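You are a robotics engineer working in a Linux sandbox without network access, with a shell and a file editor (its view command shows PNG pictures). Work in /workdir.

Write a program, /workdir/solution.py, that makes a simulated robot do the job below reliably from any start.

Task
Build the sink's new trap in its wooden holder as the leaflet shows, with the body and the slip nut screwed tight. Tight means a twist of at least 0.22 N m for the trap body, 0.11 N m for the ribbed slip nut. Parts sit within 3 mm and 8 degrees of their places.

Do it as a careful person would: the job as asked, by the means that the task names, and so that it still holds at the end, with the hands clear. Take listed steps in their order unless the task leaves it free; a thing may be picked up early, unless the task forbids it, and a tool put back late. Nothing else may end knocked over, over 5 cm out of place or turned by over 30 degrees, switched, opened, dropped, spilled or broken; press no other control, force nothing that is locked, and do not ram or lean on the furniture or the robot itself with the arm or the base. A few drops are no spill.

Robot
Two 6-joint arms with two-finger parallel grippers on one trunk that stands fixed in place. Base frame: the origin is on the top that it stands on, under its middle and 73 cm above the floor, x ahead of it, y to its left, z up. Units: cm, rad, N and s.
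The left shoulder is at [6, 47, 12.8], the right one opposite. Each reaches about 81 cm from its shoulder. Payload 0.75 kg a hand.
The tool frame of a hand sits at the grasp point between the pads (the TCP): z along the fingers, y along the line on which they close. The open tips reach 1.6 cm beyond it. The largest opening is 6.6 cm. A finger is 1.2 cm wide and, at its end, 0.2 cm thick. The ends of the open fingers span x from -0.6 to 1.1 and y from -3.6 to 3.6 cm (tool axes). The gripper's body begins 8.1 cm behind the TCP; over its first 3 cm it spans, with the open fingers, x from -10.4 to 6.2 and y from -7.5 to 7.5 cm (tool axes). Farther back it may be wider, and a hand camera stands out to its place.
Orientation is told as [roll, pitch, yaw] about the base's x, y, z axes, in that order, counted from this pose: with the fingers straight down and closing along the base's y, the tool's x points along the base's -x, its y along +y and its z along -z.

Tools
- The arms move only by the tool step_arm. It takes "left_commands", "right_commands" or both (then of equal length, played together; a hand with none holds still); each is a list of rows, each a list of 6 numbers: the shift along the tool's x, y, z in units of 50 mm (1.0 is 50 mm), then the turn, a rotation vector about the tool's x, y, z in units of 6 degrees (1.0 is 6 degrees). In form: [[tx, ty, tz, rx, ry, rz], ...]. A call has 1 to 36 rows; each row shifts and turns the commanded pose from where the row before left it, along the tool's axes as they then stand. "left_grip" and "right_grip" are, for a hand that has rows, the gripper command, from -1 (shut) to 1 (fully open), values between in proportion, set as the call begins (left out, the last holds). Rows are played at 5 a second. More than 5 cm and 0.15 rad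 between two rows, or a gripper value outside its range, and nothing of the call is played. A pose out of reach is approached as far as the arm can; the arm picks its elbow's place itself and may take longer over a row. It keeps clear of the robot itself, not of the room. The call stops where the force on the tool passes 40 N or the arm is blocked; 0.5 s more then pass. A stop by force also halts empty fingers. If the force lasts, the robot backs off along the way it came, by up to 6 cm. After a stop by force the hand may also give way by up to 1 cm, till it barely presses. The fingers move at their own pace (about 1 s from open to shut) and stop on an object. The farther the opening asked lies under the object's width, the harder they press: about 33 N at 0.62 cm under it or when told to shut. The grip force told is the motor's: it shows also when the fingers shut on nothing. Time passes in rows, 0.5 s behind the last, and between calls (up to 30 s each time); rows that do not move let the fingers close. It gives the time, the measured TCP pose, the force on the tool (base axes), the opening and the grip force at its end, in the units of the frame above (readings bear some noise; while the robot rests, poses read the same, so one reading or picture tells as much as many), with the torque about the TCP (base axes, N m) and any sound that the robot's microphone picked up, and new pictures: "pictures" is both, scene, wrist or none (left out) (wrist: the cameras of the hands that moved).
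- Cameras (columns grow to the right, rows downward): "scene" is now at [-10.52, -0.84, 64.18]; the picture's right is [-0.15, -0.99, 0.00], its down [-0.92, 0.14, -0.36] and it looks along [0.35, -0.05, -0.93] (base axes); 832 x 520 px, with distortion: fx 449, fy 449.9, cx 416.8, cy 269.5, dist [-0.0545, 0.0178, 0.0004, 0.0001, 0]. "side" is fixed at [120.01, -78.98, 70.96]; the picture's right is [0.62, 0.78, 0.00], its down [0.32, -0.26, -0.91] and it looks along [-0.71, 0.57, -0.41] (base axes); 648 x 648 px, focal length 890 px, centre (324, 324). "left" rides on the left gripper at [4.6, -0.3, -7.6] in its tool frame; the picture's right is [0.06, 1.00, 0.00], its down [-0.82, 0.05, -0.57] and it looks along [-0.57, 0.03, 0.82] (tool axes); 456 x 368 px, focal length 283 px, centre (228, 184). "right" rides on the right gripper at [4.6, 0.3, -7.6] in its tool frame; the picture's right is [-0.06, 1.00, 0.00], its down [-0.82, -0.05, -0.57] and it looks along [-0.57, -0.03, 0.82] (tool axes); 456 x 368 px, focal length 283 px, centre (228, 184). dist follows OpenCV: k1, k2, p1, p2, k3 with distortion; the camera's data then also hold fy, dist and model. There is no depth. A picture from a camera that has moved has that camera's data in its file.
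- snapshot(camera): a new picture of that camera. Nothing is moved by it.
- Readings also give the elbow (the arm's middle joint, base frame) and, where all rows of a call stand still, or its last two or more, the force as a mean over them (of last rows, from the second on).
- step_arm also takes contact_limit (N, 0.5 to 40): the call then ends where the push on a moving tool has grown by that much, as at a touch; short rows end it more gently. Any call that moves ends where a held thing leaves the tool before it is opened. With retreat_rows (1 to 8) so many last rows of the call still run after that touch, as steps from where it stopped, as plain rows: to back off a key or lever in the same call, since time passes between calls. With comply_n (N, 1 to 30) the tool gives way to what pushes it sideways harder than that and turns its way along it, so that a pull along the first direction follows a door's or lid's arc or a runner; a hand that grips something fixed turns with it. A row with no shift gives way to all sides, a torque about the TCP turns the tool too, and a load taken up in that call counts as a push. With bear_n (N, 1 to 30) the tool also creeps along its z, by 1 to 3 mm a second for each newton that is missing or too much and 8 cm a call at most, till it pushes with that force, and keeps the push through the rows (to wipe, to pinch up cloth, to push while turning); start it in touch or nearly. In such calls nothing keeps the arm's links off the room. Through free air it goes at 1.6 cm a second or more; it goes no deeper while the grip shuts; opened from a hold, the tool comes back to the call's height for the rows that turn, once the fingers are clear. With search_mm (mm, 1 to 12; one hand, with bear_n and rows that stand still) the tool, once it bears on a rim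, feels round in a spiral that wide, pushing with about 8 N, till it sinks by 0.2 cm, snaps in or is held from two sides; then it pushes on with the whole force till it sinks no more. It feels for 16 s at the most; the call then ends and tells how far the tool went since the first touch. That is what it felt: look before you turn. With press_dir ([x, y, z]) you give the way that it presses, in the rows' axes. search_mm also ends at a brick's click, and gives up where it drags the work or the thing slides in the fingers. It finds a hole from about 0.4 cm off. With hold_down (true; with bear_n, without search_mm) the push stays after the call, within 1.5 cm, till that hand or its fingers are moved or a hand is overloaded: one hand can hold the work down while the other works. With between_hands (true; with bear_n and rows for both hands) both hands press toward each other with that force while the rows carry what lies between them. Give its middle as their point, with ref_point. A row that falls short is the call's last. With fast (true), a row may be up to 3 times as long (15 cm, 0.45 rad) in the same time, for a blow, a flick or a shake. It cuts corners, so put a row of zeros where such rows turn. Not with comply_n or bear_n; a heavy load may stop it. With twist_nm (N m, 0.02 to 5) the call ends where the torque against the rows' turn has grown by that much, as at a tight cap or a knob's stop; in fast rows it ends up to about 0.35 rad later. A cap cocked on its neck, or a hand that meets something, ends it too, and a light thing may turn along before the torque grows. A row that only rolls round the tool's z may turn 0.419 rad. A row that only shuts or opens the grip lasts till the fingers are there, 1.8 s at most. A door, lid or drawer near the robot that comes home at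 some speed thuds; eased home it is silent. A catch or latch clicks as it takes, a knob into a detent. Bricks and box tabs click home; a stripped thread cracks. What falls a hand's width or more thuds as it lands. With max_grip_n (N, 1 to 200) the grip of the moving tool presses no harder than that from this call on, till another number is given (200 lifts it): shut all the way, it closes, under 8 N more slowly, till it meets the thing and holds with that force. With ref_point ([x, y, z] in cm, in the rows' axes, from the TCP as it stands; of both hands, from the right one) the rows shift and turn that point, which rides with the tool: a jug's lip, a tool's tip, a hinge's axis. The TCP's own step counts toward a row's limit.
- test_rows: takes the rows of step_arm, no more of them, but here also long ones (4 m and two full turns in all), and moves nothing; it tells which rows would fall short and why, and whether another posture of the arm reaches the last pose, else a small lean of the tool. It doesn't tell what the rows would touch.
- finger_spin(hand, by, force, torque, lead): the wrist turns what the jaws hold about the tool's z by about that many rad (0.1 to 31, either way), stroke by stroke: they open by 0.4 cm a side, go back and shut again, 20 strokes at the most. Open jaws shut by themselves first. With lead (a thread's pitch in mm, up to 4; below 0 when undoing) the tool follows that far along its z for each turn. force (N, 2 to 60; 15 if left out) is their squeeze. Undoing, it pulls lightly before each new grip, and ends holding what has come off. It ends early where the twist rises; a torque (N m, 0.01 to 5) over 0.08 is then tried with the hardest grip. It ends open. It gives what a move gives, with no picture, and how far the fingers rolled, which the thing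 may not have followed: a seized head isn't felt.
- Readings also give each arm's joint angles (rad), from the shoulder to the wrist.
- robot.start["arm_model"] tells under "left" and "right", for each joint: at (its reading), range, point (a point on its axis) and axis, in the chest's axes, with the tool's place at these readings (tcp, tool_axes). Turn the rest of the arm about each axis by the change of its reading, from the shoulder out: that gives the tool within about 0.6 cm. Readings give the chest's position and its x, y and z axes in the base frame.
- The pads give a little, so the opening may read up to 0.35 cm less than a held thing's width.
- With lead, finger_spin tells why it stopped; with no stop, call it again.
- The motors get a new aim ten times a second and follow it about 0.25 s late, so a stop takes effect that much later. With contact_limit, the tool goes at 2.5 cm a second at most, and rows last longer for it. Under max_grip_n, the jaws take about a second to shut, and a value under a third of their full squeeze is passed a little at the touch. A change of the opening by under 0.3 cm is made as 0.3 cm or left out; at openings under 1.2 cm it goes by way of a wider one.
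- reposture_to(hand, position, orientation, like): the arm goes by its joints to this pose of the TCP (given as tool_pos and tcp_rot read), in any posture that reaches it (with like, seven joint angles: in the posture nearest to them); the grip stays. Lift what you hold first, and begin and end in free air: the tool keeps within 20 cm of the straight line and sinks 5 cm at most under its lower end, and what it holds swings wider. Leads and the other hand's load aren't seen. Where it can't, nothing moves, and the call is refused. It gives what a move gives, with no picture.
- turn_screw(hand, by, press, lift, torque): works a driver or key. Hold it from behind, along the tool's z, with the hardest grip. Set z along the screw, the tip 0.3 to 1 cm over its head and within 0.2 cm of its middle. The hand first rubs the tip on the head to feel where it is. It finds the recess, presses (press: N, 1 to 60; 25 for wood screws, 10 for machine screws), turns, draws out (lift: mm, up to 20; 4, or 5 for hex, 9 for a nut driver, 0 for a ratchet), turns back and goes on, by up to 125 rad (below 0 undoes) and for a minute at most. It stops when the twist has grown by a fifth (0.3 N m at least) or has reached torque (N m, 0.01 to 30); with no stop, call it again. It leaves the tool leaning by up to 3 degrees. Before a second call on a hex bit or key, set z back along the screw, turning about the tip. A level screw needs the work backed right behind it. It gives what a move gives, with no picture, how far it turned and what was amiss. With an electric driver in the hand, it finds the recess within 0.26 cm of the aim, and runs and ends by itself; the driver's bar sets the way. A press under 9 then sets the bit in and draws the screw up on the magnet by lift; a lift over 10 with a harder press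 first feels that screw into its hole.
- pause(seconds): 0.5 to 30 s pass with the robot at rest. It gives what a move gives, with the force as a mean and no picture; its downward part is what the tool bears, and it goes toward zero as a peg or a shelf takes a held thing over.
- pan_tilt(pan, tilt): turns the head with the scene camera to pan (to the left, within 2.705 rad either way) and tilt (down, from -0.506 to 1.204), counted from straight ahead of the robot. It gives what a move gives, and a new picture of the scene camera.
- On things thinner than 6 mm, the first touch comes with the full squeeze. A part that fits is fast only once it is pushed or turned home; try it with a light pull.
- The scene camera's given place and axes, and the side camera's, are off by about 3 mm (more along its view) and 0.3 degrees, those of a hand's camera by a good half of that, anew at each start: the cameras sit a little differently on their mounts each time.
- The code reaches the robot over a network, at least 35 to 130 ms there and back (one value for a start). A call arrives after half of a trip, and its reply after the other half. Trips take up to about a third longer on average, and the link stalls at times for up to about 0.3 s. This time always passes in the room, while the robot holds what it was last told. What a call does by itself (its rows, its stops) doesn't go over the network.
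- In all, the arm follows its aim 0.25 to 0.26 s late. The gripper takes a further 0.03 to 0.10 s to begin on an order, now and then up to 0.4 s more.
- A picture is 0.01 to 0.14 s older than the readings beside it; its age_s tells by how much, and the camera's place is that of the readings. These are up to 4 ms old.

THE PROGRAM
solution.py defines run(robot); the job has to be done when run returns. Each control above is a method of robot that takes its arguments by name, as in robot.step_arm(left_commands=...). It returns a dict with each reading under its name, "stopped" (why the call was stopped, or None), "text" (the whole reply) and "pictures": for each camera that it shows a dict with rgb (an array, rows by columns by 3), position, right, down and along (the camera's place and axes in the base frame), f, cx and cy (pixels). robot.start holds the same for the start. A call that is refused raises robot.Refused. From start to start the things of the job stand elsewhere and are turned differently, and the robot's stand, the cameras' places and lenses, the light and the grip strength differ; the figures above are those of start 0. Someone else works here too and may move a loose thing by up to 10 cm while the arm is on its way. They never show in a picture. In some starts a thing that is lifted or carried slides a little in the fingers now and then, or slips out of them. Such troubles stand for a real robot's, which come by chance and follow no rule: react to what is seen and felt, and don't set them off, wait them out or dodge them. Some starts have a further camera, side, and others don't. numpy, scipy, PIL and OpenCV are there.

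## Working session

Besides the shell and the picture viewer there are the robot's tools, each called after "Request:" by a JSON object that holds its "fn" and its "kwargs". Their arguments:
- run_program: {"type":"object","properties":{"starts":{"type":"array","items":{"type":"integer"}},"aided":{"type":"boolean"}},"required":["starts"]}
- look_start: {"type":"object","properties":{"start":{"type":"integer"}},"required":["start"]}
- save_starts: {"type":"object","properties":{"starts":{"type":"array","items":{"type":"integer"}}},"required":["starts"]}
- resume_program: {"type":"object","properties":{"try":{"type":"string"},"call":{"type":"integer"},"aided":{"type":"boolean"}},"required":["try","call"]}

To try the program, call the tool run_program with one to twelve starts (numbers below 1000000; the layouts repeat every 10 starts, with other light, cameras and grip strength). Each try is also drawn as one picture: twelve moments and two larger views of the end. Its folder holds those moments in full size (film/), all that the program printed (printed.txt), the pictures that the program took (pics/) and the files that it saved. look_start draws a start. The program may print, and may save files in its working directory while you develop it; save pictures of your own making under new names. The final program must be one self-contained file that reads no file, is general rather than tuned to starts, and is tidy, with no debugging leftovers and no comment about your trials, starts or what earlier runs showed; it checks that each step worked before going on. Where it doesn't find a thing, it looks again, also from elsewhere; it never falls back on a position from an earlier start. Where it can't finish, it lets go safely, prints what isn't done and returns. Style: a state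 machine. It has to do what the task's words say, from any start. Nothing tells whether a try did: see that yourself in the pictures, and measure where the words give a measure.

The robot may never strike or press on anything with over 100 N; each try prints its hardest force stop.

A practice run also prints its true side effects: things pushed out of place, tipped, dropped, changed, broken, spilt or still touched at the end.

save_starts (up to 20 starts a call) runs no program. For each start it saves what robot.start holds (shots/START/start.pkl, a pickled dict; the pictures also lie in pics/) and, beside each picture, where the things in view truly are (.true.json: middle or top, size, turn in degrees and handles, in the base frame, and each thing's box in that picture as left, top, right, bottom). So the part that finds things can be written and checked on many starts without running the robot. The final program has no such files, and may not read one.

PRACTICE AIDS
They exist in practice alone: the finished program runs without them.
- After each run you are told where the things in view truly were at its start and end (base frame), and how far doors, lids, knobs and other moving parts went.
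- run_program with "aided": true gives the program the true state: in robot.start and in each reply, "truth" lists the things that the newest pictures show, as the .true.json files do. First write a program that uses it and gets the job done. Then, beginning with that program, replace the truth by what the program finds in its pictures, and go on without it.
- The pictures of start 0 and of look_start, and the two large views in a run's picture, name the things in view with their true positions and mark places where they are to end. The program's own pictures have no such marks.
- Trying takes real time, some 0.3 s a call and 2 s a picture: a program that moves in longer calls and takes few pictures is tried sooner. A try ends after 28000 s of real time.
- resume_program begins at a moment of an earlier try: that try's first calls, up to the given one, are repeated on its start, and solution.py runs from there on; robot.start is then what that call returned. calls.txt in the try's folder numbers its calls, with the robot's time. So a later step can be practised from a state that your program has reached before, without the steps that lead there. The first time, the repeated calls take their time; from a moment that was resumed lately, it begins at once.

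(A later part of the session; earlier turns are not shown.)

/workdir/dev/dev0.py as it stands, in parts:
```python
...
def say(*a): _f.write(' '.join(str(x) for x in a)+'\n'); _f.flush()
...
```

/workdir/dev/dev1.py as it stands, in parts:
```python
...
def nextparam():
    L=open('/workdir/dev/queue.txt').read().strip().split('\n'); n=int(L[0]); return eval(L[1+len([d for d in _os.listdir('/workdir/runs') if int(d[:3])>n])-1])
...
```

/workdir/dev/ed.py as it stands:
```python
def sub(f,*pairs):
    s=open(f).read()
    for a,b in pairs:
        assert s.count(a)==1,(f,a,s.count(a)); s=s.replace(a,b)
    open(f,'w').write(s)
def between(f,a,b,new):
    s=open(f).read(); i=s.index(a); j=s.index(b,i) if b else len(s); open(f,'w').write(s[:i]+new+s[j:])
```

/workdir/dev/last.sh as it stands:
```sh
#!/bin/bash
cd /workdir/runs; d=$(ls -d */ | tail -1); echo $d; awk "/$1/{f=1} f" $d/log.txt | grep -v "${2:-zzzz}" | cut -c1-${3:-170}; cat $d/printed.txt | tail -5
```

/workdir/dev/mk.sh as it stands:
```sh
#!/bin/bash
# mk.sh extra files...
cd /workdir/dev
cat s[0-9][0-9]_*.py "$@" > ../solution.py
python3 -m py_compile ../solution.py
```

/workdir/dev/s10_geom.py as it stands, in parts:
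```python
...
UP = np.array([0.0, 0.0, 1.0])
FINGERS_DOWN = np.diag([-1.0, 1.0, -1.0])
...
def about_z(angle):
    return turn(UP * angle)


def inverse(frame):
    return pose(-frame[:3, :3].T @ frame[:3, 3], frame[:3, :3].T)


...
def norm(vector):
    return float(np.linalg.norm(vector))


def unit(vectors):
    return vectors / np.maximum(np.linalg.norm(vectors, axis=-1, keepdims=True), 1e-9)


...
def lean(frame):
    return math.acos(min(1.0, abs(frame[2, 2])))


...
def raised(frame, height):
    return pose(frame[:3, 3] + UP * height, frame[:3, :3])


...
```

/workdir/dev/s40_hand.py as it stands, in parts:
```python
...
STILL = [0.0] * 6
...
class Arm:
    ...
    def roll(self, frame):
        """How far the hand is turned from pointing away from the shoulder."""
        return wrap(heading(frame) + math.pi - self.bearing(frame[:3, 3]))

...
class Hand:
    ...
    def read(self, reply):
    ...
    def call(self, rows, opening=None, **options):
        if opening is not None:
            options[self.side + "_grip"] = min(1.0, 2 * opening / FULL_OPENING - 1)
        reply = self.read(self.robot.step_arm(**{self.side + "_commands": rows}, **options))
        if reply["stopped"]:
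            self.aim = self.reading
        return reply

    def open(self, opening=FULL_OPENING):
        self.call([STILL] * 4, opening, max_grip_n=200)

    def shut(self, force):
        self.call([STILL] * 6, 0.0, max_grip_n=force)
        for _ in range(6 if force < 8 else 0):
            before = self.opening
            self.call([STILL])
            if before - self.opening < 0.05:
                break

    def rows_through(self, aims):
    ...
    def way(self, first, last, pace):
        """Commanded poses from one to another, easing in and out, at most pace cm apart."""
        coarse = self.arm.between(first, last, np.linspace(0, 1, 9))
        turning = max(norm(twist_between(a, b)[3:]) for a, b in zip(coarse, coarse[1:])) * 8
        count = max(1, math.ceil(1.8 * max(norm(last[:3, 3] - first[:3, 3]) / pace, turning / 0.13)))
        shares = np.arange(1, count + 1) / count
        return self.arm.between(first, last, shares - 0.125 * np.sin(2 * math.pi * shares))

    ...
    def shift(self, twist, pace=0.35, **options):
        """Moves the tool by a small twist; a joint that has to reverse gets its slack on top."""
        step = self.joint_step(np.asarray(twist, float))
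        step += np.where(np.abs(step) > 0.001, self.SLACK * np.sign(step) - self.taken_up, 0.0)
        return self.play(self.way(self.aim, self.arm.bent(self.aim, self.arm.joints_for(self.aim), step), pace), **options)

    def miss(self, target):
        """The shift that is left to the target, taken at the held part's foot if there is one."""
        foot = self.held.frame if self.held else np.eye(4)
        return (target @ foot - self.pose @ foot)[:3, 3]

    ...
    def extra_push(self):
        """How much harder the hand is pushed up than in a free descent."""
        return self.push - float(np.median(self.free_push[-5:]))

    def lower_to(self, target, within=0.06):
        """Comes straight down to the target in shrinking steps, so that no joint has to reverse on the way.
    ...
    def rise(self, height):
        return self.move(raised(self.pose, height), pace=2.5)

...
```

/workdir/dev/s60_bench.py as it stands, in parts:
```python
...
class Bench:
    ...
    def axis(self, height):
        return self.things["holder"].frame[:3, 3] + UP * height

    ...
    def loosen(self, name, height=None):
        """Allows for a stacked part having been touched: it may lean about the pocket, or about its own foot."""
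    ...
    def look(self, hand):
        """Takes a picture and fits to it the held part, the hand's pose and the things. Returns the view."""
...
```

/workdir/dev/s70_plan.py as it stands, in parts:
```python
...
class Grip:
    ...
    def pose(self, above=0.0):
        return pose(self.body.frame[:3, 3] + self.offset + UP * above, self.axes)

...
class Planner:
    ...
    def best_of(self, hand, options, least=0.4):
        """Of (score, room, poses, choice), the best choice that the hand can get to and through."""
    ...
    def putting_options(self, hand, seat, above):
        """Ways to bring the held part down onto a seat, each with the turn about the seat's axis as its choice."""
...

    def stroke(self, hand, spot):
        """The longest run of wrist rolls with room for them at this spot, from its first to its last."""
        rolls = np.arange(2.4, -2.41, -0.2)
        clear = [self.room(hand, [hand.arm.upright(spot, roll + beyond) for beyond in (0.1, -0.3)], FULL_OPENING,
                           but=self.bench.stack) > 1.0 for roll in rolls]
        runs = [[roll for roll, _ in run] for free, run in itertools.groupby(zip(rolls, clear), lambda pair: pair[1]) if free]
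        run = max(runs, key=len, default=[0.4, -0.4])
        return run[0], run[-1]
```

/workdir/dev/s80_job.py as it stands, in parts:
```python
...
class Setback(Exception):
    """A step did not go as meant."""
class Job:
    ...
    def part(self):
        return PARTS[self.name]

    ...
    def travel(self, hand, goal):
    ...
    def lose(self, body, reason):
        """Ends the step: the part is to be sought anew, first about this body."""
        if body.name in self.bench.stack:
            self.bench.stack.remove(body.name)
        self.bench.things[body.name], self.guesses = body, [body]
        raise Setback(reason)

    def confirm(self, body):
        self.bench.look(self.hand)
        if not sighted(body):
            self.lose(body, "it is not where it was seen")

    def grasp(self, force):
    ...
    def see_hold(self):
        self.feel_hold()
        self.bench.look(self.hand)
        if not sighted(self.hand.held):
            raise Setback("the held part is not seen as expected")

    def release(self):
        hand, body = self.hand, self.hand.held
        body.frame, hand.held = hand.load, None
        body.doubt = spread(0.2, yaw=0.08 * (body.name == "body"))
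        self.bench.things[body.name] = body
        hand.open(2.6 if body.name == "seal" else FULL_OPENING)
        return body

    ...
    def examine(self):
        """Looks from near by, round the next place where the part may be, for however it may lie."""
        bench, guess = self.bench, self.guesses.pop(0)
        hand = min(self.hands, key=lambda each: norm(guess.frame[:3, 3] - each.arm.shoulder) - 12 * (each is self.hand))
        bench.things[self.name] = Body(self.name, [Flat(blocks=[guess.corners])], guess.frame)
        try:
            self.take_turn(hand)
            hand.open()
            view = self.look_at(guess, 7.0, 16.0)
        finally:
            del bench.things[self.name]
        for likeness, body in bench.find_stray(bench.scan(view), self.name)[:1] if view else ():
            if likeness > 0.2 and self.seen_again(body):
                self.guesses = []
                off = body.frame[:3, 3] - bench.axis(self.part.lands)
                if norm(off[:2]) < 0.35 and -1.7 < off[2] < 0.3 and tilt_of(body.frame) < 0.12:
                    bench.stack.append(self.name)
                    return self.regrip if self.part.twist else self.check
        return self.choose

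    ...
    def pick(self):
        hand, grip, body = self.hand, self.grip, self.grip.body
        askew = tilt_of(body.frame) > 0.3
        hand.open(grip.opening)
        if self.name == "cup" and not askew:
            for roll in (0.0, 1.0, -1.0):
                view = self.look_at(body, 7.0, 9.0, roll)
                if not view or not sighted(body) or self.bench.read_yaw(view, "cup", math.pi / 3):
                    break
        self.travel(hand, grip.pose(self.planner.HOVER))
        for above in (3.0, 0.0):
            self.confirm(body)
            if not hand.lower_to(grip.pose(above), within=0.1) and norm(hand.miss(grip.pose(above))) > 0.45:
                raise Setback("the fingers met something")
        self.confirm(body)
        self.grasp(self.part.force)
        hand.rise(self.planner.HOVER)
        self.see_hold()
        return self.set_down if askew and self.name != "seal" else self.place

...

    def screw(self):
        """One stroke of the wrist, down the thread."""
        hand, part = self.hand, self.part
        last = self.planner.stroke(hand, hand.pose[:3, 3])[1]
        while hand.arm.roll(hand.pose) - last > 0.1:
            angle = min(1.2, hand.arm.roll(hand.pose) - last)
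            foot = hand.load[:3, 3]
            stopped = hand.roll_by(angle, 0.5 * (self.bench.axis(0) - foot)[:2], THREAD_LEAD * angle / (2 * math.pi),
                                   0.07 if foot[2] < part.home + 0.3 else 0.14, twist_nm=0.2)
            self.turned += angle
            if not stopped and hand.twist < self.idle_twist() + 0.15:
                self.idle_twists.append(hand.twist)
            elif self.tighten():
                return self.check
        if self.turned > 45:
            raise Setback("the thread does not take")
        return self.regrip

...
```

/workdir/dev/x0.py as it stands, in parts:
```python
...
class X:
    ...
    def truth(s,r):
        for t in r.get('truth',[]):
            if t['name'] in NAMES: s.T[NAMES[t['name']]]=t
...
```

```bash
cd /workdir/dev; echo "045_start133 72" > resume.txt; cat > patch.py <<'E'
def exp():
    P=nextparam(); say('PARAM',P)
    hand,bench=job.hand,job.bench; guide=bench.things['cup']
    def seat(above=0.0): return guide.frame @ pose(UP*(6.6-guide.frame[2,3]+above))
    turned=job.planner.best_of(hand,job.planner.putting_options(hand,seat(),3.0))
    def tool(above=0.0):
        t=seat(above)@turned@inverse(hand.held.frame); side=np.sign(hand.held.frame[1,3])
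        return t@pose((P.get('x',0),side*P.get('y',0),0))
    h=P.get('h',0.3)
    job.travel(hand,tool(3.0)); job.see_hold(); hand.lower_to(tool(1.2)); job.see_hold()
    hand.lower_to(tool(h)); m=-hand.miss(tool(0))@hand.pose[:3,:3]*(1,np.sign(hand.held.frame[1,3]),-1)+(P.get('x',0),P.get('y',0),0)
    job.release(); bench.stack.append('seal'); bench.loosen('seal',5.16)
    hand.rise(4.0); bench.look(hand); t=job.robot.truth['seal']; say('RESULT',P,m*10,t['centre'],t['tilt'])
state=exp
E
cat > queue.txt <<'E'
47
dict()
dict(x=0.14)
dict(x=-0.14)
dict(y=0.14)
dict(y=-0.14)
dict(x=0.1,y=-0.1,h=0.5)
E
./mk.sh dev0.py dev1.py
```

```text
(no output)
```

Request:
{"fn": "resume_program", "kwargs": {"try": "045_start133", "call": 72, "aided": true}}

```text
start 133: the program ran to its end; ended at 144 s after 15 calls; force stops 0; side effects: none; picture: runs/048_start133/film.png
truly, at the start (base frame, cm): trap cup middle [10.3, 32.3, 3.0], turned 32.0 degrees; black seal middle [14.7, 21.6, 1.4], turned -74.0 degrees; inlet pipe middle [28.4, -3.9, 3.8], turned -33.0 degrees; red washer middle [3.7, -23.0, 0.4], turned -175.0 degrees; steel waste fitting middle [7.1, 8.3, 2.0], turned -96.0 degrees; trap body middle [30.1, 12.2, 3.4], turned 54.0 degrees; ribbed slip nut middle [19.5, -28.3, 1.2], turned 127.0 degrees; trap leaflet middle [49.5, 8.7, 13.3], turned -89.0 degrees; seal rest middle [14.7, 21.6, 0.6], turned -74.0 degrees
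truly, at the end (base frame, cm): trap cup middle [15.9, 5.0, 3.6], turned 30.0 degrees; black seal middle [16.0, 5.0, 6.2], turned -165.0 degrees; inlet pipe middle [28.4, -3.9, 3.8], turned -33.0 degrees; red washer middle [3.7, -23.0, 0.4], turned -175.0 degrees; steel waste fitting middle [7.1, 8.3, 2.0], turned -96.0 degrees; trap body middle [30.1, 12.2, 3.4], turned 54.0 degrees; ribbed slip nut middle [19.5, -28.3, 1.2], turned 127.0 degrees; seal rest middle [14.6, 21.8, 0.6], turned -74.0 degrees; trap leaflet middle [49.5, 8.7, 13.3], turned -89.0 degrees
```

Request:
{"fn": "resume_program", "kwargs": {"try": "045_start133", "call": 72, "aided": true}}

```text
start 133: the program ran to its end; ended at 145 s after 16 calls; force stops 0; side effects: none; picture: runs/049_start133/film.png
truly, at the start (base frame, cm): trap cup middle [10.3, 32.3, 3.0], turned 32.0 degrees; black seal middle [14.7, 21.6, 1.4], turned -74.0 degrees; inlet pipe middle [28.4, -3.9, 3.8], turned -33.0 degrees; red washer middle [3.7, -23.0, 0.4], turned -175.0 degrees; steel waste fitting middle [7.1, 8.3, 2.0], turned -96.0 degrees; trap body middle [30.1, 12.2, 3.4], turned 54.0 degrees; ribbed slip nut middle [19.5, -28.3, 1.2], turned 127.0 degrees; trap leaflet middle [49.5, 8.7, 13.3], turned -89.0 degrees; seal rest middle [14.7, 21.6, 0.6], turned -74.0 degrees
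truly, at the end (base frame, cm): trap cup middle [16.1, 5.0, 3.6], turned 31.0 degrees; black seal middle [16.1, 5.2, 6.3], turned -165.0 degrees; inlet pipe middle [28.4, -3.9, 3.8], turned -33.0 degrees; red washer middle [3.7, -23.0, 0.4], turned -175.0 degrees; steel waste fitting middle [7.1, 8.3, 2.0], turned -96.0 degrees; trap body middle [30.1, 12.2, 3.4], turned 54.0 degrees; ribbed slip nut middle [19.5, -28.3, 1.2], turned 127.0 degrees; seal rest middle [14.6, 21.8, 0.6], turned -74.0 degrees; trap leaflet middle [49.5, 8.7, 13.3], turned -89.0 degrees
```

Request:
{"fn": "resume_program", "kwargs": {"try": "045_start133", "call": 72, "aided": true}}

```text
start 133: the program ran to its end; ended at 144 s after 15 calls; force stops 0; side effects: none; picture: runs/050_start133/film.png
truly, at the start (base frame, cm): trap cup middle [10.3, 32.3, 3.0], turned 32.0 degrees; black seal middle [14.7, 21.6, 1.4], turned -74.0 degrees; inlet pipe middle [28.4, -3.9, 3.8], turned -33.0 degrees; red washer middle [3.7, -23.0, 0.4], turned -175.0 degrees; steel waste fitting middle [7.1, 8.3, 2.0], turned -96.0 degrees; trap body middle [30.1, 12.2, 3.4], turned 54.0 degrees; ribbed slip nut middle [19.5, -28.3, 1.2], turned 127.0 degrees; trap leaflet middle [49.5, 8.7, 13.3], turned -89.0 degrees; seal rest middle [14.7, 21.6, 0.6], turned -74.0 degrees
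truly, at the end (base frame, cm): trap cup middle [16.0, 5.0, 3.6], turned 29.0 degrees; black seal middle [16.0, 5.0, 6.0], turned -165.0 degrees; inlet pipe middle [28.4, -3.9, 3.8], turned -33.0 degrees; red washer middle [3.7, -23.0, 0.4], turned -175.0 degrees; steel waste fitting middle [7.1, 8.3, 2.0], turned -96.0 degrees; trap body middle [30.1, 12.2, 3.4], turned 54.0 degrees; ribbed slip nut middle [19.5, -28.3, 1.2], turned 127.0 degrees; seal rest middle [14.6, 21.8, 0.6], turned -74.0 degrees; trap leaflet middle [49.5, 8.7, 13.3], turned -89.0 degrees
```

Request:
{"fn": "resume_program", "kwargs": {"try": "045_start133", "call": 72, "aided": true}}

```text
start 133: the program ran to its end; ended at 144 s after 16 calls; force stops 0; side effects: none; picture: runs/051_start133/film.png
truly, at the start (base frame, cm): trap cup middle [10.3, 32.3, 3.0], turned 32.0 degrees; black seal middle [14.7, 21.6, 1.4], turned -74.0 degrees; inlet pipe middle [28.4, -3.9, 3.8], turned -33.0 degrees; red washer middle [3.7, -23.0, 0.4], turned -175.0 degrees; steel waste fitting middle [7.1, 8.3, 2.0], turned -96.0 degrees; trap body middle [30.1, 12.2, 3.4], turned 54.0 degrees; ribbed slip nut middle [19.5, -28.3, 1.2], turned 127.0 degrees; trap leaflet middle [49.5, 8.7, 13.3], turned -89.0 degrees; seal rest middle [14.7, 21.6, 0.6], turned -74.0 degrees
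truly, at the end (base frame, cm): trap cup middle [16.0, 5.0, 3.6], turned 29.0 degrees; black seal middle [16.0, 5.0, 6.1], turned -165.0 degrees; inlet pipe middle [28.4, -3.9, 3.8], turned -33.0 degrees; red washer middle [3.7, -23.0, 0.4], turned -175.0 degrees; steel waste fitting middle [7.1, 8.3, 2.0], turned -96.0 degrees; trap body middle [30.1, 12.2, 3.4], turned 54.0 degrees; ribbed slip nut middle [19.5, -28.3, 1.2], turned 127.0 degrees; seal rest middle [14.6, 21.8, 0.6], turned -74.0 degrees; trap leaflet middle [49.5, 8.7, 13.3], turned -89.0 degrees
```

Request:
{"fn": "resume_program", "kwargs": {"try": "045_start133", "call": 72, "aided": true}}

```text
start 133: the program ran to its end; ended at 145 s after 16 calls; force stops 0; side effects: none; picture: runs/052_start133/film.png
truly, at the start (base frame, cm): trap cup middle [10.3, 32.3, 3.0], turned 32.0 degrees; black seal middle [14.7, 21.6, 1.4], turned -74.0 degrees; inlet pipe middle [28.4, -3.9, 3.8], turned -33.0 degrees; red washer middle [3.7, -23.0, 0.4], turned -175.0 degrees; steel waste fitting middle [7.1, 8.3, 2.0], turned -96.0 degrees; trap body middle [30.1, 12.2, 3.4], turned 54.0 degrees; ribbed slip nut middle [19.5, -28.3, 1.2], turned 127.0 degrees; trap leaflet middle [49.5, 8.7, 13.3], turned -89.0 degrees; seal rest middle [14.7, 21.6, 0.6], turned -74.0 degrees
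truly, at the end (base frame, cm): trap cup middle [16.0, 5.0, 3.6], turned 29.0 degrees; black seal middle [16.0, 5.0, 6.1], turned -165.0 degrees; inlet pipe middle [28.4, -3.9, 3.8], turned -33.0 degrees; red washer middle [3.7, -23.0, 0.4], turned -175.0 degrees; steel waste fitting middle [7.1, 8.3, 2.0], turned -96.0 degrees; trap body middle [30.1, 12.2, 3.4], turned 54.0 degrees; ribbed slip nut middle [19.5, -28.3, 1.2], turned 127.0 degrees; seal rest middle [14.6, 21.8, 0.6], turned -74.0 degrees; trap leaflet middle [49.5, 8.7, 13.3], turned -89.0 degrees
```

```bash
cd /workdir/runs; grep -h RESULT 04[89]*/log.txt 05*/log.txt
```

```text
RESULT {} [ 0.28 -0.09  1.2 ] [16.0, 5.0, 6.2] 15
RESULT {'x': 0.14} [ 1.61 -1.34  0.23] [16.1, 5.2, 6.3] 18
RESULT {'x': -0.14} [-0.06  0.15  1.79] [16.0, 5.0, 6.0] 10
RESULT {'y': 0.14} [0.19 0.93 3.14] [16.0, 5.0, 6.1] 14
RESULT {'y': -0.14} [ 0.28 -1.23  1.62] [16.0, 5.0, 6.1] 14
```

```bash
cd /workdir/dev; rm patch.py; cat > u2.py <<'E'
exec(open('/workdir/dev/ed.py').read())
sub('s80_job.py',('''                off = body.frame[:3, 3] - bench.axis(self.part.lands)
''','''                off = body.frame[:3, 3] - bench.axis(self.part.lands)
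                if self.name == "seal" and norm(off[:2]) < 0.6 and lean(body.frame) > 0.1:
                    return self.free_seal
'''),
('''        self.grasp(self.part.force)
        hand.rise''','''        self.grasp(self.part.force)
        if self.name == "seal" and hand.opening > 0.5:
            self.lose(self.release(), "the fingers hold more than the seal")
        hand.rise'''),
('''    def screw(self):
''','''    def free_seal(self):
        """The seal hangs slanted on the cup's rim: the shut fingertips press its high side down past the rim."""
        hand, bench = self.hand, self.bench
        high = -unit(bench.things["seal"].frame[:3, 2] * (1, 1, 0))
        bench.stack.append("seal")
        hand.shut(self.part.force)
        tool = self.planner.fingertips_at(hand, bench.axis(6.2) + high * 2.72, high)
        if tool is None:
            raise Setback("the fingertips can't get at it")
        self.travel(hand, raised(tool, 5.0))
        for above in (1.6, 0.0):
            bench.look(hand)
            hand.lower_to(raised(tool, above))
        return self.check

    def screw(self):
'''))
sub('s70_plan.py',('''    def stroke(self, hand, spot):''','''    def fingertips_at(self, hand, spot, across):
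        """An upright pose with the shut fingertips at this spot of the stack, closing about along the given way."""
        options = []
        for side, off in itertools.product((-1, 1), (0.0, -0.3, 0.3)):
            axes = about_z(math.atan2(across[1], across[0]) + side * math.pi / 2 + off) @ FINGERS_DOWN
            tool = pose(spot - axes @ (0.35, 0.0, 1.6), axes)
            room = self.room(hand, [raised(tool, 5.0), tool], but=self.bench.stack + ["holder"])
            options.append((-abs(hand.arm.roll(tool)) - 3 * abs(off), room, [raised(tool, 5.0), tool], tool))
        return self.best_of(hand, options)

    def stroke(self, hand, spot):'''))
E
python3 u2.py; cd ../runs; awk '/washer pick/{f=1} /washer check/{if(f) exit} f' 045_start135/log.txt | grep -v "^      rise" | cut -c1-200; grep -h "STOP\|SOUND\|!!" 045_start13[0125]/log.txt | cut -c1-200
```

```text
== washer pick call 216 t 319 real 551 cpu 33 left est [ 3.08  9.07 -0.  ] 0.0deg true [3.6, 8.9, 0.4] yaw -69.0 tilt 0
      move l reach 38 z 8 roll 0.4 sag [2.9 0.6 5.5] [ 0.  -0.6  0.2] miss [1.  0.5 0.4]
   look 37 l holder 0.86/273 washer 0.88/104 nut 0.74/77 cup 0.72/18 seal 0.00/11 body 0.70/67 pipe 0.82/11 | d 0.6mm 0.2deg 0.4s
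      lower [ 0.3  0.1 -1.1] mm F2.6 
   look 38 l holder 0.81/202 washer 0.75/217 nut 0.67/67 cup 0.67/24 seal 0.00/9 body 0.61/74 | d 0.4mm 0.1deg 0.4s
      lower [ 0.  -0.8  0.4] mm F7.2 
   look 39 l holder 0.86/167 washer 0.80/254 nut 0.63/65 cup 0.63/27 seal 0.52/21 body 0.52/33 | d 0.3mm 0.1deg 0.3s
      shut w5.08
      move l reach 38 z 9 roll 0.4 sag [-3.1  0.4 -5.4] [0.4 0.9 0. ] miss [0.6 0.7 0.8]
!! setback while at pick (washer): the fingers are empty
== washer recover call 232 t 348 real 583 cpu 35 left est [3.53 9.31 0.  ] 0.0deg true [3.7, 8.9, 0.4] yaw -68.0 tilt 0
      move l reach 38 z 11 roll 0.4 sag [-3.2 -0.  -6.4] [ 0.4  1.1 -0. ] miss [-0.2  0.6 -0.8]
== washer choose call 233 t 350 real 585 cpu 35 left est [ 0.01 -0.04 10.26] 0.1deg true [16.0, 5.0, 13.9] yaw -150.0 tilt 0
== washer examine call 233 t 350 real 585 cpu 35 left est [3.53 9.31 0.  ] 0.0deg true [3.7, 8.9, 0.4] yaw -68.0 tilt 0
      move l reach 32 z 16 roll -0.1 sag [-3.8 -2.  -1.4] [ 0.4 -0.  -0.2] miss [-0.7  0.6 -2.7]
   look 40 l holder 0.62/206 nut 0.85/75 fitting 0.59/70 cup 0.83/12 body 0.54/50 | d 0.6mm 0.1deg 0.3s
      stray 41 -> 0.88 [3.2 9.2 0.4] tilt 0 h 106 0.89/99 | 0.13 [ 3.5 10.   2.1] tilt 89 h 89 0.28/101 | 0.12 [3.5 9.9 2.1] tilt 89 h 76 0.23/98 0.4s
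      move l reach 35 z 11 roll 1.1 sag [-3.7  0.9  0.1] [ 0.4  0.2 -0.5] miss [ 1.3 -1.   0.6]
   look 42 l holder 0.88/310 nut 0.62/52 cup 0.88/51 seal 0.42/33 body 0.70/77 washer 0.85/117 | d 0.3mm 0.1deg 0.4s
== washer choose call 240 t 359 real 596 cpu 36 left est [ 0.01 -0.04 10.26] 0.1deg true [16.0, 5.0, 13.9] yaw -150.0 tilt 0
      test left hand would fall short: row 14, 15 (row 14: the arm would meet the robot's body; short by 0.3 cm and 0.0 rad; no clear posture reaches the last pose from here; it does with the tool tur
      grip left lean 0.50 roll 0.5 0.2s
== washer pick call 242 t 359 real 597 cpu 37 left est [3.24 9.17 0.  ] 0.0deg true [3.7, 8.9, 0.4] yaw -68.0 tilt 0
      move l reach 38 z 9 roll 0.4 sag [-0.4 -2.2 -2.7] [ 0.2  0.3 -0.5] miss [ 1.   1.2 -0.3]
   look 43 l holder 0.88/281 nut 0.73/75 cup 0.76/21 seal 0.00/12 body 0.63/79 pipe 0.82/11 washer 0.85/105 | d 0.4mm 0.1deg 0.4s
      lower [ 0.5  0.4 -1.4] mm F0.8 
   look 44 l holder 0.82/211 nut 0.72/67 cup 0.64/25 seal 0.44/18 body 0.51/79 washer 0.82/217 | d 0.4mm 0.0deg 0.4s
      lower [0.6 0.5 0. ] mm F4.4 
   look 45 l holder 0.86/180 nut 0.72/65 cup 0.68/28 seal 0.56/36 body 0.51/35 washer 0.80/250 | d 0.4mm 0.1deg 0.4s
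      shut w4.01
      move l reach 39 z 9 roll 0.4 sag [-4.3  0.5 -8.5] [ 0.4  1.1 -0.1] miss [ 0.6 -0.1 -1.1]
   look 46 l [washer 0.88/233 at [0.6  0.02 1.83] ax [-27.7   0.2]] holder 0.74/211 nut 0.76/76 cup 0.80/10 | d 0.1mm 0.0deg 0.2s
== washer place call 260 t 387 real 624 cpu 38 left  true [3.7, 8.9, 6.8] yaw -68.0 tilt 0
      move l reach 43 z 23 roll -0.0 sag [ 1.  -2.3 -2.9] [-0.   0.4 -0.6] miss [-0.5  0.2  3. ]
   look 47 l [washer 0.78/232 at [0.65 0.02 2.04] ax [-27.3   0.1]] nut 0.84/80 fitting 0.62/73 pipe 0.91/78 | d 0.2mm 0.0deg 0.2s
      lower [-0.  -0.5 -1.6] mm F3.1 
   look 48 l [washer 0.79/232 at [0.63 0.02 2.12] ax [-26.7  -0. ]] nut 0.74/46 fitting 0.61/61 body 0.00/20 pipe 0.78/93 | d 0.2mm 0.0deg 0.2s
      land (-0.1 1.0 34.7|3) (0.5 0.2 28.6|2) (-0.1 -0.5 24.3|1) (-0.3 0.1 19.1|2) (-0.5 0.8 12.5|2) (-0.0 -0.0 7.6|2) (0.0 0.3 5.7|3) (-0.0 -0.2 3.1|3) (-0.3 0.8 0.4|3) (0.3 -0.9 -0.5|4) (0.0 -2.5 -1
      STOP 163 stopped in row 7 (right hand): the torque grew by the amount asked; the commanded pose is now the measured one
!! body: twist 0.43 N m
      STOP 375 stopped in row 4 (right hand): the torque grew by the amount asked; the commanded pose is now the measured one
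!! nut: twist 0.39 N m
      STOP 160 stopped in row 5 (left hand): the torque grew by the amount asked; the commanded pose is now the measured one
!! body: twist 0.37 N m
      STOP 357 stopped in row 18 (left hand): the torque grew by the amount asked; the commanded pose is now the measured one
!! nut: twist 0.40 N m
      STOP 161 stopped in row 10 (left hand): the torque grew by the amount asked; the commanded pose is now the measured one
!! body: twist 0.35 N m
      STOP 365 stopped in row 15 (left hand): the torque grew by the amount asked; the commanded pose is now the measured one
!! nut: twist 0.37 N m
      STOP 167 stopped in row 9 (left hand): the torque grew by the amount asked; the commanded pose is now the measured one
!! body: twist 0.42 N m
!! setback while at pick (washer): the fingers are empty
      STOP 420 stopped in row 3 (left hand): the torque grew by the amount asked; the commanded pose is now the measured one
!! nut: twist 0.38 N m
```

```bash
cd /workdir/dev; cat > u2.py <<'E'
exec(open('/workdir/dev/ed.py').read())
sub('s40_hand.py',('''        for _ in range(6 if force < 8 else 0):
            before = self.opening
            self.call([STILL])
            if before - self.opening < 0.05:
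                break
''',''))
sub('s80_job.py',('''                raise Setback("the fingers met something")
        self.confirm(body)
''','''                raise Setback("the fingers met something")
        if hand.extra_push() > 2.5:
            hand.shift([0, 0, 0.08, 0, 0, 0])
        self.confirm(body)
'''))
E
python3 u2.py; echo "045_start133 72" > resume.txt; echo "body_choose" > stop.txt; cat > patch.py <<'E'
def exp():
    P=nextparam(); say('PARAM',P)
    hand,bench=job.hand,job.bench; guide=bench.things['cup']
    def seat(above=0.0): return guide.frame @ pose(UP*(6.6-guide.frame[2,3]+above))
    turned=job.planner.best_of(hand,job.planner.putting_options(hand,seat(),3.0))
    def tool(above=0.0):
        t=seat(above)@turned@inverse(hand.held.frame); side=np.sign(hand.held.frame[1,3])
        return t@pose((P.get('x',0),side*P.get('y',0),0))
    h=P.get('h',0.3)
    job.travel(hand,tool(3.0)); job.see_hold(); hand.lower_to(tool(1.2)); job.see_hold()
    hand.lower_to(tool(h)); bench.stack.append('seal')
    return job.check
state=exp
E
cat > queue.txt <<'E'
52
dict(x=-0.14)
dict(x=0.3)
dict(y=-0.45)
dict(y=0.8,x=-0.5)
E
./mk.sh dev0.py dev1.py
```

```text
(no output)
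```

Request:
{"fn": "resume_program", "kwargs": {"try": "045_start133", "call": 72, "aided": true}}

```text
start 133: the program ran to its end; ended at 147 s after 16 calls; force stops 0; side effects: none; picture: runs/053_start133/film.png
truly, at the start (base frame, cm): trap cup middle [10.3, 32.3, 3.0], turned 32.0 degrees; black seal middle [14.7, 21.6, 1.4], turned -74.0 degrees; inlet pipe middle [28.4, -3.9, 3.8], turned -33.0 degrees; red washer middle [3.7, -23.0, 0.4], turned -175.0 degrees; steel waste fitting middle [7.1, 8.3, 2.0], turned -96.0 degrees; trap body middle [30.1, 12.2, 3.4], turned 54.0 degrees; ribbed slip nut middle [19.5, -28.3, 1.2], turned 127.0 degrees; trap leaflet middle [49.5, 8.7, 13.3], turned -89.0 degrees; seal rest middle [14.7, 21.6, 0.6], turned -74.0 degrees
truly, at the end (base frame, cm): trap cup middle [15.9, 5.0, 3.6], turned 30.0 degrees; black seal middle [16.0, 5.0, 6.1], turned -164.0 degrees; inlet pipe middle [28.4, -3.9, 3.8], turned -33.0 degrees; red washer middle [3.7, -23.0, 0.4], turned -175.0 degrees; steel waste fitting middle [7.1, 8.3, 2.0], turned -96.0 degrees; trap body middle [30.1, 12.2, 3.4], turned 54.0 degrees; ribbed slip nut middle [19.5, -28.3, 1.2], turned 127.0 degrees; seal rest middle [14.6, 21.8, 0.6], turned -74.0 degrees; trap leaflet middle [49.5, 8.7, 13.3], turned -89.0 degrees
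```

Request:
{"fn": "resume_program", "kwargs": {"try": "045_start133", "call": 72, "aided": true}}

```text
start 133: the program ran to its end; ended at 148 s after 17 calls; force stops 0; side effects: none; picture: runs/054_start133/film.png
truly, at the start (base frame, cm): trap cup middle [10.3, 32.3, 3.0], turned 32.0 degrees; black seal middle [14.7, 21.6, 1.4], turned -74.0 degrees; inlet pipe middle [28.4, -3.9, 3.8], turned -33.0 degrees; red washer middle [3.7, -23.0, 0.4], turned -175.0 degrees; steel waste fitting middle [7.1, 8.3, 2.0], turned -96.0 degrees; trap body middle [30.1, 12.2, 3.4], turned 54.0 degrees; ribbed slip nut middle [19.5, -28.3, 1.2], turned 127.0 degrees; trap leaflet middle [49.5, 8.7, 13.3], turned -89.0 degrees; seal rest middle [14.7, 21.6, 0.6], turned -74.0 degrees
truly, at the end (base frame, cm): trap cup middle [16.0, 5.0, 3.6], turned 29.0 degrees; black seal middle [16.0, 5.3, 6.4], turned -166.0 degrees; inlet pipe middle [28.4, -3.9, 3.8], turned -33.0 degrees; red washer middle [3.7, -23.0, 0.4], turned -175.0 degrees; steel waste fitting middle [7.1, 8.3, 2.0], turned -96.0 degrees; trap body middle [30.1, 12.2, 3.4], turned 54.0 degrees; ribbed slip nut middle [19.5, -28.3, 1.2], turned 127.0 degrees; seal rest middle [14.6, 21.8, 0.6], turned -74.0 degrees; trap leaflet middle [49.5, 8.7, 13.3], turned -89.0 degrees
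```

Request:
{"fn": "resume_program", "kwargs": {"try": "045_start133", "call": 72, "aided": true}}

```text
start 133: the program ran to its end; ended at 410 s after 184 calls; force stops 0; side effects: none; picture: runs/055_start133/film.png
truly, at the start (base frame, cm): trap cup middle [10.3, 32.3, 3.0], turned 32.0 degrees; black seal middle [14.7, 21.6, 1.4], turned -74.0 degrees; inlet pipe middle [28.4, -3.9, 3.8], turned -33.0 degrees; red washer middle [3.7, -23.0, 0.4], turned -175.0 degrees; steel waste fitting middle [7.1, 8.3, 2.0], turned -96.0 degrees; trap body middle [30.1, 12.2, 3.4], turned 54.0 degrees; ribbed slip nut middle [19.5, -28.3, 1.2], turned 127.0 degrees; trap leaflet middle [49.5, 8.7, 13.3], turned -89.0 degrees; seal rest middle [14.7, 21.6, 0.6], turned -74.0 degrees
truly, at the end (base frame, cm): trap cup middle [16.1, 5.0, 3.6], turned 30.0 degrees; black seal middle [16.1, 5.0, 5.4], turned -168.0 degrees; inlet pipe middle [28.4, -3.9, 3.8], turned -33.0 degrees; red washer middle [3.7, -23.0, 0.4], turned -175.0 degrees; steel waste fitting middle [7.1, 8.3, 2.0], turned -96.0 degrees; trap body middle [30.1, 12.2, 3.4], turned 54.0 degrees; ribbed slip nut middle [19.5, -28.3, 1.2], turned 127.0 degrees; seal rest middle [14.6, 21.8, 0.6], turned -74.0 degrees; trap leaflet middle [49.5, 8.7, 13.3], turned -89.0 degrees
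setback while at check (seal): it does not sit in its place
setback while at check (seal): it does not sit in its place
setback while at check (seal): it does not sit in its place
setback while at choose (seal): no hand can get at it
setback while at check (seal): it does not sit in its place
setback while at choose (seal): no hand can get at it
```

Request:
{"fn": "resume_program", "kwargs": {"try": "045_start133", "call": 72, "aided": true}}

```text
start 133: the program ran to its end; ended at 329 s after 105 calls; force stops 0; side effects: none; picture: runs/056_start133/film.png
truly, at the start (base frame, cm): trap cup middle [10.3, 32.3, 3.0], turned 32.0 degrees; black seal middle [14.7, 21.6, 1.4], turned -74.0 degrees; inlet pipe middle [28.4, -3.9, 3.8], turned -33.0 degrees; red washer middle [3.7, -23.0, 0.4], turned -175.0 degrees; steel waste fitting middle [7.1, 8.3, 2.0], turned -96.0 degrees; trap body middle [30.1, 12.2, 3.4], turned 54.0 degrees; ribbed slip nut middle [19.5, -28.3, 1.2], turned 127.0 degrees; trap leaflet middle [49.5, 8.7, 13.3], turned -89.0 degrees; seal rest middle [14.7, 21.6, 0.6], turned -74.0 degrees
truly, at the end (base frame, cm): trap cup middle [16.0, 5.0, 3.6], turned 31.0 degrees; black seal middle [15.2, 4.2, 6.1], turned -171.0 degrees; inlet pipe middle [28.4, -3.9, 3.8], turned -33.0 degrees; red washer middle [3.7, -23.0, 0.4], turned -175.0 degrees; steel waste fitting middle [7.1, 8.3, 2.0], turned -96.0 degrees; trap body middle [30.1, 12.2, 3.4], turned 54.0 degrees; ribbed slip nut middle [19.5, -28.3, 1.2], turned 127.0 degrees; seal rest middle [14.6, 21.8, 0.6], turned -74.0 degrees; trap leaflet middle [49.5, 8.7, 13.3], turned -89.0 degrees
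setback while at check (seal): it does not sit in its place
setback while at choose (seal): no hand can get at it
setback while at choose (seal): no hand can get at it
setback while at choose (seal): no hand can get at it
setback while at choose (seal): no hand can get at it
setback while at pick (seal): the fingers met something
setback while at choose (seal): no hand can get at it
not done: seal
not done: body
not done: pipe
not done: washer
not done: nut
not done: fitting
```

```bash
cd /workdir/runs; for d in 05[3-6]*; do grep -h "PARAM\|==\|stray\|darkness\|!!\|STOP\|shut" $d/log.txt | sed 's/call.* cpu [0-9]*//' | cut -c1-150 | head -40; echo; done
```

```text
== seal exp  left  
PARAM {'x': -0.14}
== seal check  left  true [16.0, 4.9, 7.0] yaw -165.0 tilt 1
      darkness 0.97
== body choose  left est [-0.03  0.01  5.21] 1.0deg true [16.0, 5.0, 6.1] yaw -164.0 tilt 14

== seal exp  left  
PARAM {'x': 0.3}
== seal check  left  true [15.9, 5.3, 7.1] yaw -165.0 tilt 1
      darkness 0.97
== body choose  left est [ 0.12 -0.02  5.18] 1.7deg true [16.0, 5.3, 6.4] yaw -166.0 tilt 21

== seal exp  left  
PARAM {'y': -0.45}
== seal check  left  true [16.5, 5.1, 7.2] yaw -165.0 tilt 1
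      darkness 0.58
      darkness 0.37
      darkness 0.15
!! setback while at check (seal): it does not sit in its place
== seal recover  left est [15.42  4.84  5.16] 0.9deg true [16.5, 5.1, 6.4] yaw -165.0 tilt 22
== seal choose  left est [-0.02 -0.02  0.63] 0.1deg true [16.0, 5.0, 3.6] yaw 29.0 tilt 0
== seal examine  left est [15.42  4.84  5.16] 0.9deg true [16.5, 5.1, 6.4] yaw -165.0 tilt 22
      stray 8 -> 0.50 [16.   4.9  6.4] tilt 21 h 10 0.75/148 | 0.49 [16.   4.9  6.4] tilt 21 h 10 0.74/148 | 0.45 [16.   4.7  5.8] tilt 17 h 21 0.71/1
== seal free_seal  left est [15.95  4.91  6.15] 21.9deg true [16.5, 5.1, 6.4] yaw -165.0 tilt 22
      shut w0.00
== seal check  left est [0.48 0.05 6.21] 21.6deg true [16.6, 5.1, 6.4] yaw -165.0 tilt 21
      darkness 0.31
      darkness 0.38
      darkness 0.12
!! setback while at check (seal): it does not sit in its place
== seal recover  left est [15.76  4.62  5.13] 4.0deg true [16.6, 5.1, 6.4] yaw -165.0 tilt 22
== seal choose  left est [-0.   -0.01  0.64] 0.1deg true [16.0, 5.0, 3.6] yaw 29.0 tilt 0
== seal examine  left est [15.76  4.62  5.13] 4.0deg true [16.6, 5.1, 6.4] yaw -165.0 tilt 22
      stray 17 -> 0.49 [16.   4.9  6.4] tilt 21 h 10 0.73/149 | 0.47 [16.   4.7  5.8] tilt 18 h 21 0.72/111 | 0.33 [16.   4.8  5.4] tilt 13 h -30 0.54
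== seal free_seal  left est [15.98  4.92  6.14] 21.7deg true [16.6, 5.1, 6.4] yaw -165.0 tilt 22
      shut w0.00
== seal check  left est [0.49 0.06 6.19] 21.5deg true [16.6, 5.1, 6.4] yaw -165.0 tilt 21
      darkness 0.25
      darkness 0.32
      darkness 0.15
!! setback while at check (seal): it does not sit in its place
== seal recover  left est [15.44  4.83  5.15] 0.6deg true [16.6, 5.1, 6.4] yaw -165.0 tilt 22
== seal choose  left est [0.03 0.01 0.64] 0.1deg true [16.0, 5.0, 3.6] yaw 29.0 tilt 0
== seal examine  left est [15.44  4.83  5.15] 0.6deg true [16.6, 5.1, 6.4] yaw -165.0 tilt 22
      stray 26 -> 0.42 [16.1  4.7  5.8] tilt 18 h 22 0.69/105 | 0.31 [15.9  4.9  5.4] tilt 2 h -23 0.59/97 | 0.28 [16.   4.8  5.4] tilt 13 h -26 0.47/
== seal choose  left est [0.04 0.01 0.64] 0.1deg true [16.0, 5.0, 3.6] yaw 29.0 tilt 0
!! setback while at choose (seal): no hand can get at it
== seal recover  left est [16.2   4.79  5.57] 18.4deg true [16.6, 5.1, 6.4] yaw -165.0 tilt 22
== seal choose  left est [0.04 0.01 0.64] 0.1deg true [16.0, 5.0, 3.6] yaw 29.0 tilt 0
== seal examine  left est [16.2   4.79  5.57] 18.4deg true [16.6, 5.1, 6.4] yaw -165.0 tilt 22
      stray 29 -> 0.50 [16.   5.   6.3] tilt 20 h 15 0.72/147 | 0.49 [16.   5.   6.4] tilt 20 h 13 0.70/148 | 0.47 [16.1  4.7  5.7] tilt 18 h 22 0.71/
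== seal free_seal  left est [16.    4.94  6.06] 18.2deg true [16.6, 5.1, 6.4] yaw -165.0 tilt 22

== seal exp  left  
PARAM {'y': 0.8, 'x': -0.5}
== seal check  left  true [15.3, 4.4, 6.9] yaw -165.0 tilt 1
      darkness 0.19
      darkness 0.17
      darkness 0.09
!! setback while at check (seal): it does not sit in its place
== seal recover  left est [15.49  4.88  5.13] 1.1deg true [15.2, 4.2, 6.1] yaw -171.0 tilt 41
== seal choose  left est [-0.01 -0.02  0.64] 0.2deg true [16.0, 5.0, 3.6] yaw 31.0 tilt 0
== seal examine  left est [15.49  4.88  5.13] 1.1deg true [15.2, 4.2, 6.1] yaw -171.0 tilt 41
      stray 8 -> 0.28 [6.  7.1 0.4] tilt 3 h 125 0.92/24 | 0.26 [28.7 11.   0.4] tilt 1 h 58 0.83/42 | 0.17 [15.   4.6  5.4] tilt 14 h -96 0.44/79 1.4
== seal choose  left est [-0.02 -0.02  0.61] 0.1deg true [16.0, 5.0, 3.6] yaw 31.0 tilt 0
!! setback while at choose (seal): no hand can get at it
== seal recover  left est [8.38 6.98 0.97] 8.8deg true [15.2, 4.2, 6.1] yaw -171.0 tilt 41
== seal choose  left est [-0.02 -0.02  0.61] 0.1deg true [16.0, 5.0, 3.6] yaw 31.0 tilt 0
== seal examine  left est [8.38 6.98 0.97] 8.8deg true [15.2, 4.2, 6.1] yaw -171.0 tilt 41
      stray 11 -> 0.25 [6.8 6.8 0.9] tilt 7 h 86 0.93/41 | 0.11 [15.8  5.   6.8] tilt 9 h -117 0.48/98 | 0.10 [15.8  4.8  6.8] tilt 14 h -116 0.45/94 
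== seal choose  left est [-0.02 -0.03  0.61] 0.2deg true [16.0, 5.0, 3.6] yaw 31.0 tilt 0
!! setback while at choose (seal): no hand can get at it
== seal recover  left est [8.17 7.11 1.08] 7.3deg true [15.2, 4.2, 6.1] yaw -171.0 tilt 41
== seal choose  left est [-0.02 -0.03  0.61] 0.2deg true [16.0, 5.0, 3.6] yaw 31.0 tilt 0
== seal examine  left est [8.17 7.11 1.08] 7.3deg true [15.2, 4.2, 6.1] yaw -171.0 tilt 41
      stray 14 -> 0.25 [6.8 6.8 0.9] tilt 8 h 81 0.93/43 | 0.18 [15.   4.6  5.3] tilt 18 h -98 0.46/74 | 0.11 [15.8  5.   6.8] tilt 9 h -114 0.50/96 1
== seal choose  left est [-0.03 -0.03  0.61] 0.2deg true [16.0, 5.0, 3.6] yaw 31.0 tilt 0
!! setback while at choose (seal): no hand can get at it
== seal recover  left est [7.78 7.27 1.11] 16.8deg true [15.2, 4.2, 6.1] yaw -171.0 tilt 41
== seal choose  left est [-0.03 -0.03  0.61] 0.2deg true [16.0, 5.0, 3.6] yaw 31.0 tilt 0
== seal examine  left est [7.78 7.27 1.11] 16.8deg true [15.2, 4.2, 6.1] yaw -171.0 tilt 41
      stray 17 -> 0.17 [15.8  5.   6.8] tilt 9 h -112 0.52/85 | 0.17 [15.8  4.8  6.8] tilt 14 h -115 0.45/86 | 0.16 [15.8  5.   6.9] tilt 11 h -120 0.
== seal choose  left est [-0.03 -0.04  0.61] 0.3deg true [16.0, 5.0, 3.6] yaw 31.0 tilt 0
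== seal find  left  true [15.2, 4.2, 6.1] yaw -171.0 tilt 41
      stray 18 -> 0.31 [15.   4.3  5.2] tilt 2 h -148 0.47/66 | 0.25 [15.1  4.3  5.2] tilt 12 h -150 0.44/70 | 0.24 [15.   4.2  5.2] tilt 10 h 105 0.3
      stray 19 -> 0.25 [15.1  4.3  5.3] tilt 12 h -149 0.44/66 | 0.25 [7.3 8.4 1.4] tilt 6 h 61 1.00/43 | 0.23 [15.   4.4  5.2] tilt 13 h -98 0.44/64 
      stray 20 -> 0.13 [ 18.8 -28.5   0.4] tilt 4 h -34 0.42/33 | 0.12 [ 41.9 -10.6   0.3] tilt 1 h 15 0.33/33 | 0.11 [14.9  4.6  6.8] tilt 10 h 119 0
== seal choose  left est [-0.03 -0.04  0.61] 0.3deg true [16.0, 5.0, 3.6] yaw 31.0 tilt 0
== seal examine  left  true [15.2, 4.2, 6.1] yaw -171.0 tilt 41
      stray 22 -> 0.31 [6.  7.1 0.4] tilt 3 h 80 0.96/26 | 0.25 [28.7 11.   0.4] tilt 1 h 22 0.86/42 | 0.14 [15.   4.6  5.4] tilt 13 h -97 0.49/84 1.4
== seal choose  left est [-0.03 -0.03  0.61] 0.2deg true [16.0, 5.0, 3.6] yaw 31.0 tilt 0
!! setback while at choose (seal): no hand can get at it
== seal recover  left est [8.21 7.01 0.89] 12.3deg true [15.2, 4.2, 6.1] yaw -171.0 tilt 41
```

```bash
cd /workdir/dev; rm patch.py; tail -2 ../runs/054_start133/calls.txt; ls ../runs/054_start133/*.pkl; echo "054_start133 89" > resume.txt; echo "pipe_choose setback 2" > stop.txt; grep -h darkness ../runs/04[0-5]*/log.txt | awk '{printf "%s ",$2}'
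```

```text
88 147.3 s step_arm
89 147.5 s snapshot
../runs/054_start133/ck72.pkl
../runs/054_start133/ck84.pkl
../runs/054_start133/ck89.pkl
../runs/054_start133/joints.pkl
0.94 0.94 0.91 0.97 0.94 0.91 0.94 0.94 0.94 0.94 0.88 0.79 0.38 0.40 0.87 0.68 0.26 0.55 0.57 0.29 0.33 0.00 0.00 0.88 
```

Request:
{"fn": "resume_program", "kwargs": {"try": "054_start133", "call": 89, "aided": true}}

```text
start 133: the program ran to its end; ended at 290 s after 120 calls; force stops 0; side effects: trap body is still touched; picture: runs/057_start133/film.png
truly, at the start (base frame, cm): trap cup middle [10.3, 32.3, 3.0], turned 32.0 degrees; black seal middle [14.7, 21.6, 1.4], turned -74.0 degrees; inlet pipe middle [28.4, -3.9, 3.8], turned -33.0 degrees; red washer middle [3.7, -23.0, 0.4], turned -175.0 degrees; steel waste fitting middle [7.1, 8.3, 2.0], turned -96.0 degrees; trap body middle [30.1, 12.2, 3.4], turned 54.0 degrees; ribbed slip nut middle [19.5, -28.3, 1.2], turned 127.0 degrees; trap leaflet middle [49.5, 8.7, 13.3], turned -89.0 degrees; seal rest middle [14.7, 21.6, 0.6], turned -74.0 degrees
truly, at the end (base frame, cm): trap cup middle [16.0, 5.1, 3.6], turned 30.0 degrees; black seal middle [15.8, 8.1, 4.7], turned -169.0 degrees; inlet pipe middle [28.4, -3.9, 3.8], turned -33.0 degrees; red washer middle [3.7, -23.0, 0.4], turned -175.0 degrees; steel waste fitting middle [7.1, 8.3, 2.0], turned -96.0 degrees; trap body middle [17.2, 5.3, 13.4], turned 30.0 degrees; ribbed slip nut middle [19.5, -28.3, 1.2], turned 127.0 degrees; seal rest middle [14.6, 21.8, 0.6], turned -74.0 degrees; trap leaflet middle [49.5, 8.7, 13.3], turned -89.0 degrees
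setback while at place (body): it sticks 10.8 mm above its seat
setback while at place (body): it sticks 5.7 mm above its seat
```

```bash
cd /workdir/dev; ./last.sh "body place" "rise\|move" 220 | head -30
```

```text
057_start133/
== body place call 106 t 170 real 44 cpu 2 left  true [30.0, 12.0, 9.7] yaw 54.0 tilt 0
   look 5 l [body 0.84/287 at [-0.12  0.    6.6 ] ax [0.1 0. ]] holder 0.87/70 nut 0.86/81 fitting 1.00/25 cup 0.62/13 seal 0.54/68 | d 0.6mm 0.1deg 0.4s
      lower [ 0.1  0.1 -0.2] mm F0.7 
   look 6 l [body 0.84/286 at [-0.13  0.    6.6 ] ax [0.1 0. ]] holder 0.85/68 nut 0.84/83 fitting 1.00/23 seal 0.45/93 | d 0.3mm 0.1deg 0.3s
      land (0.0 -0.2 8.9|2) (0.0 -0.1 7.0|3) (0.3 -0.6 6.6|7)
   look 7 l [body 0.84/286 at [-0.13  0.01  6.6 ] ax [0.1 0. ]] holder 0.93/68 nut 0.89/83 fitting 1.00/21 seal 0.50/107 | d 0.4mm 0.0deg 0.3s
      land (0.6 0.1 6.8|-0) (0.5 -0.0 6.8|2) (0.9 -0.7 6.4|6) (1.0 -1.0 6.2|9)
   look 8 l [body 0.80/287 at [-0.13  0.    6.6 ] ax [0.1 0. ]] holder 0.87/68 nut 0.87/83 fitting 1.00/21 seal 0.57/110 | d 0.2mm 0.1deg 0.3s
      land (-1.7 1.8 8.5|-2) (-1.1 0.5 8.2|-2) (-0.3 -1.0 6.7|2) (-0.2 -1.2 6.6|8)
   look 9 l [body 0.83/282 at [-0.18  0.01  6.59] ax [ 0.7 -0. ]] holder 0.63/68 nut 0.86/83 fitting 1.00/20 seal 0.62/117 | d 2.3mm 0.8deg 0.5s
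      land (4.1 -0.1 8.2|-3) (3.1 -1.9 7.5|3) (2.9 -2.1 7.0|7)
   look 10 l [body 0.82/282 at [-0.18  0.01  6.59] ax [ 0.7 -0. ]] holder 0.71/69 nut 0.88/83 fitting 1.00/17 seal 0.64/117 | d 0.4mm 0.1deg 0.3s
      land (-1.0 1.5 8.6|-2) (-0.4 -1.0 9.1|-0) (-0.4 -2.3 8.1|4) (-0.1 -2.7 7.5|8)
   look 11 l [body 0.69/274 at [-0.32  0.02  6.6 ] ax [ 1.8 -0.1]] holder 0.70/69 nut 0.84/83 fitting 1.00/23 seal 0.57/112 | d 0.2mm 0.0deg 0.3s
      land (0.4 2.5 9.3|-2) (0.6 -2.0 8.2|0) (0.8 -0.4 7.6|0) (0.7 -0.4 7.5|6)
   look 12 l [body 0.66/264 at [-0.44  0.03  6.58] ax [ 3.1 -0.2]] holder 0.71/70 nut 0.87/83 fitting 1.00/27 seal 0.58/107 | d 0.3mm 0.0deg 0.3s
      land (-0.7 -3.2 10.8|-0) (-1.2 -3.4 7.8|5) (-1.1 -3.2 7.8|5) (-1.1 -3.2 7.6|8)
   look 13 l [body 0.86/258 at [-0.55  0.03  6.55] ax [ 4.4 -0.2]] holder 0.65/71 nut 0.87/83 fitting 1.00/30 seal 0.65/94 | d 0.3mm 0.0deg 0.3s
      land (-2.4 1.8 9.2|-2) (0.1 0.6 9.7|-3) (0.1 0.4 9.3|3) (0.1 -0.6 9.2|5) (0.3 -1.8 8.6|6)
   look 14 l [body 0.84/260 at [-0.46  0.03  6.56] ax [ 3.5 -0.2]] holder 0.65/74 nut 0.87/82 fitting 1.00/30 seal 0.62/95 | d 0.2mm 0.0deg 0.3s
!! setback while at place (body): it sticks 10.8 mm above its seat
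== body recover call 154 t 227 real 127 cpu 6 left  true [17.0, 5.2, 10.7] yaw 31.0 tilt 1
      shut w3.96
== body place call 156 t 230 real 132 cpu 6 left  true [17.0, 5.2, 12.1] yaw 31.0 tilt 1
   look 15 l [body 0.83/260 at [-0.45  0.02  6.56] ax [ 3.4 -0.2]] holder 0.76/75 nut 0.87/82 fitting 1.00/31 cup 0.70/10 seal 0.70/86 | d 0.4mm 0.1deg 0.4s
      lower [-0.1  0.1 -0.2] mm F1.8 
   look 16 l [body 0.84/260 at [-0.46  0.02  6.56] ax [ 3.5 -0.2]] holder 0.75/76 nut 0.86/70 fitting 1.00/34 seal 0.71/86 | d 0.5mm 0.0deg 0.3s
      land (0.0 -0.3 8.3|5) (0.2 -1.1 7.9|9)
   look 17 l [body 0.82/266 at [-0.38  0.01  6.56] ax [ 2.7 -0.1]] holder 0.77/73 nut 0.89/70 fitting 1.00/33 seal 0.68/88 | d 0.1mm 0.0deg 0.3s
```

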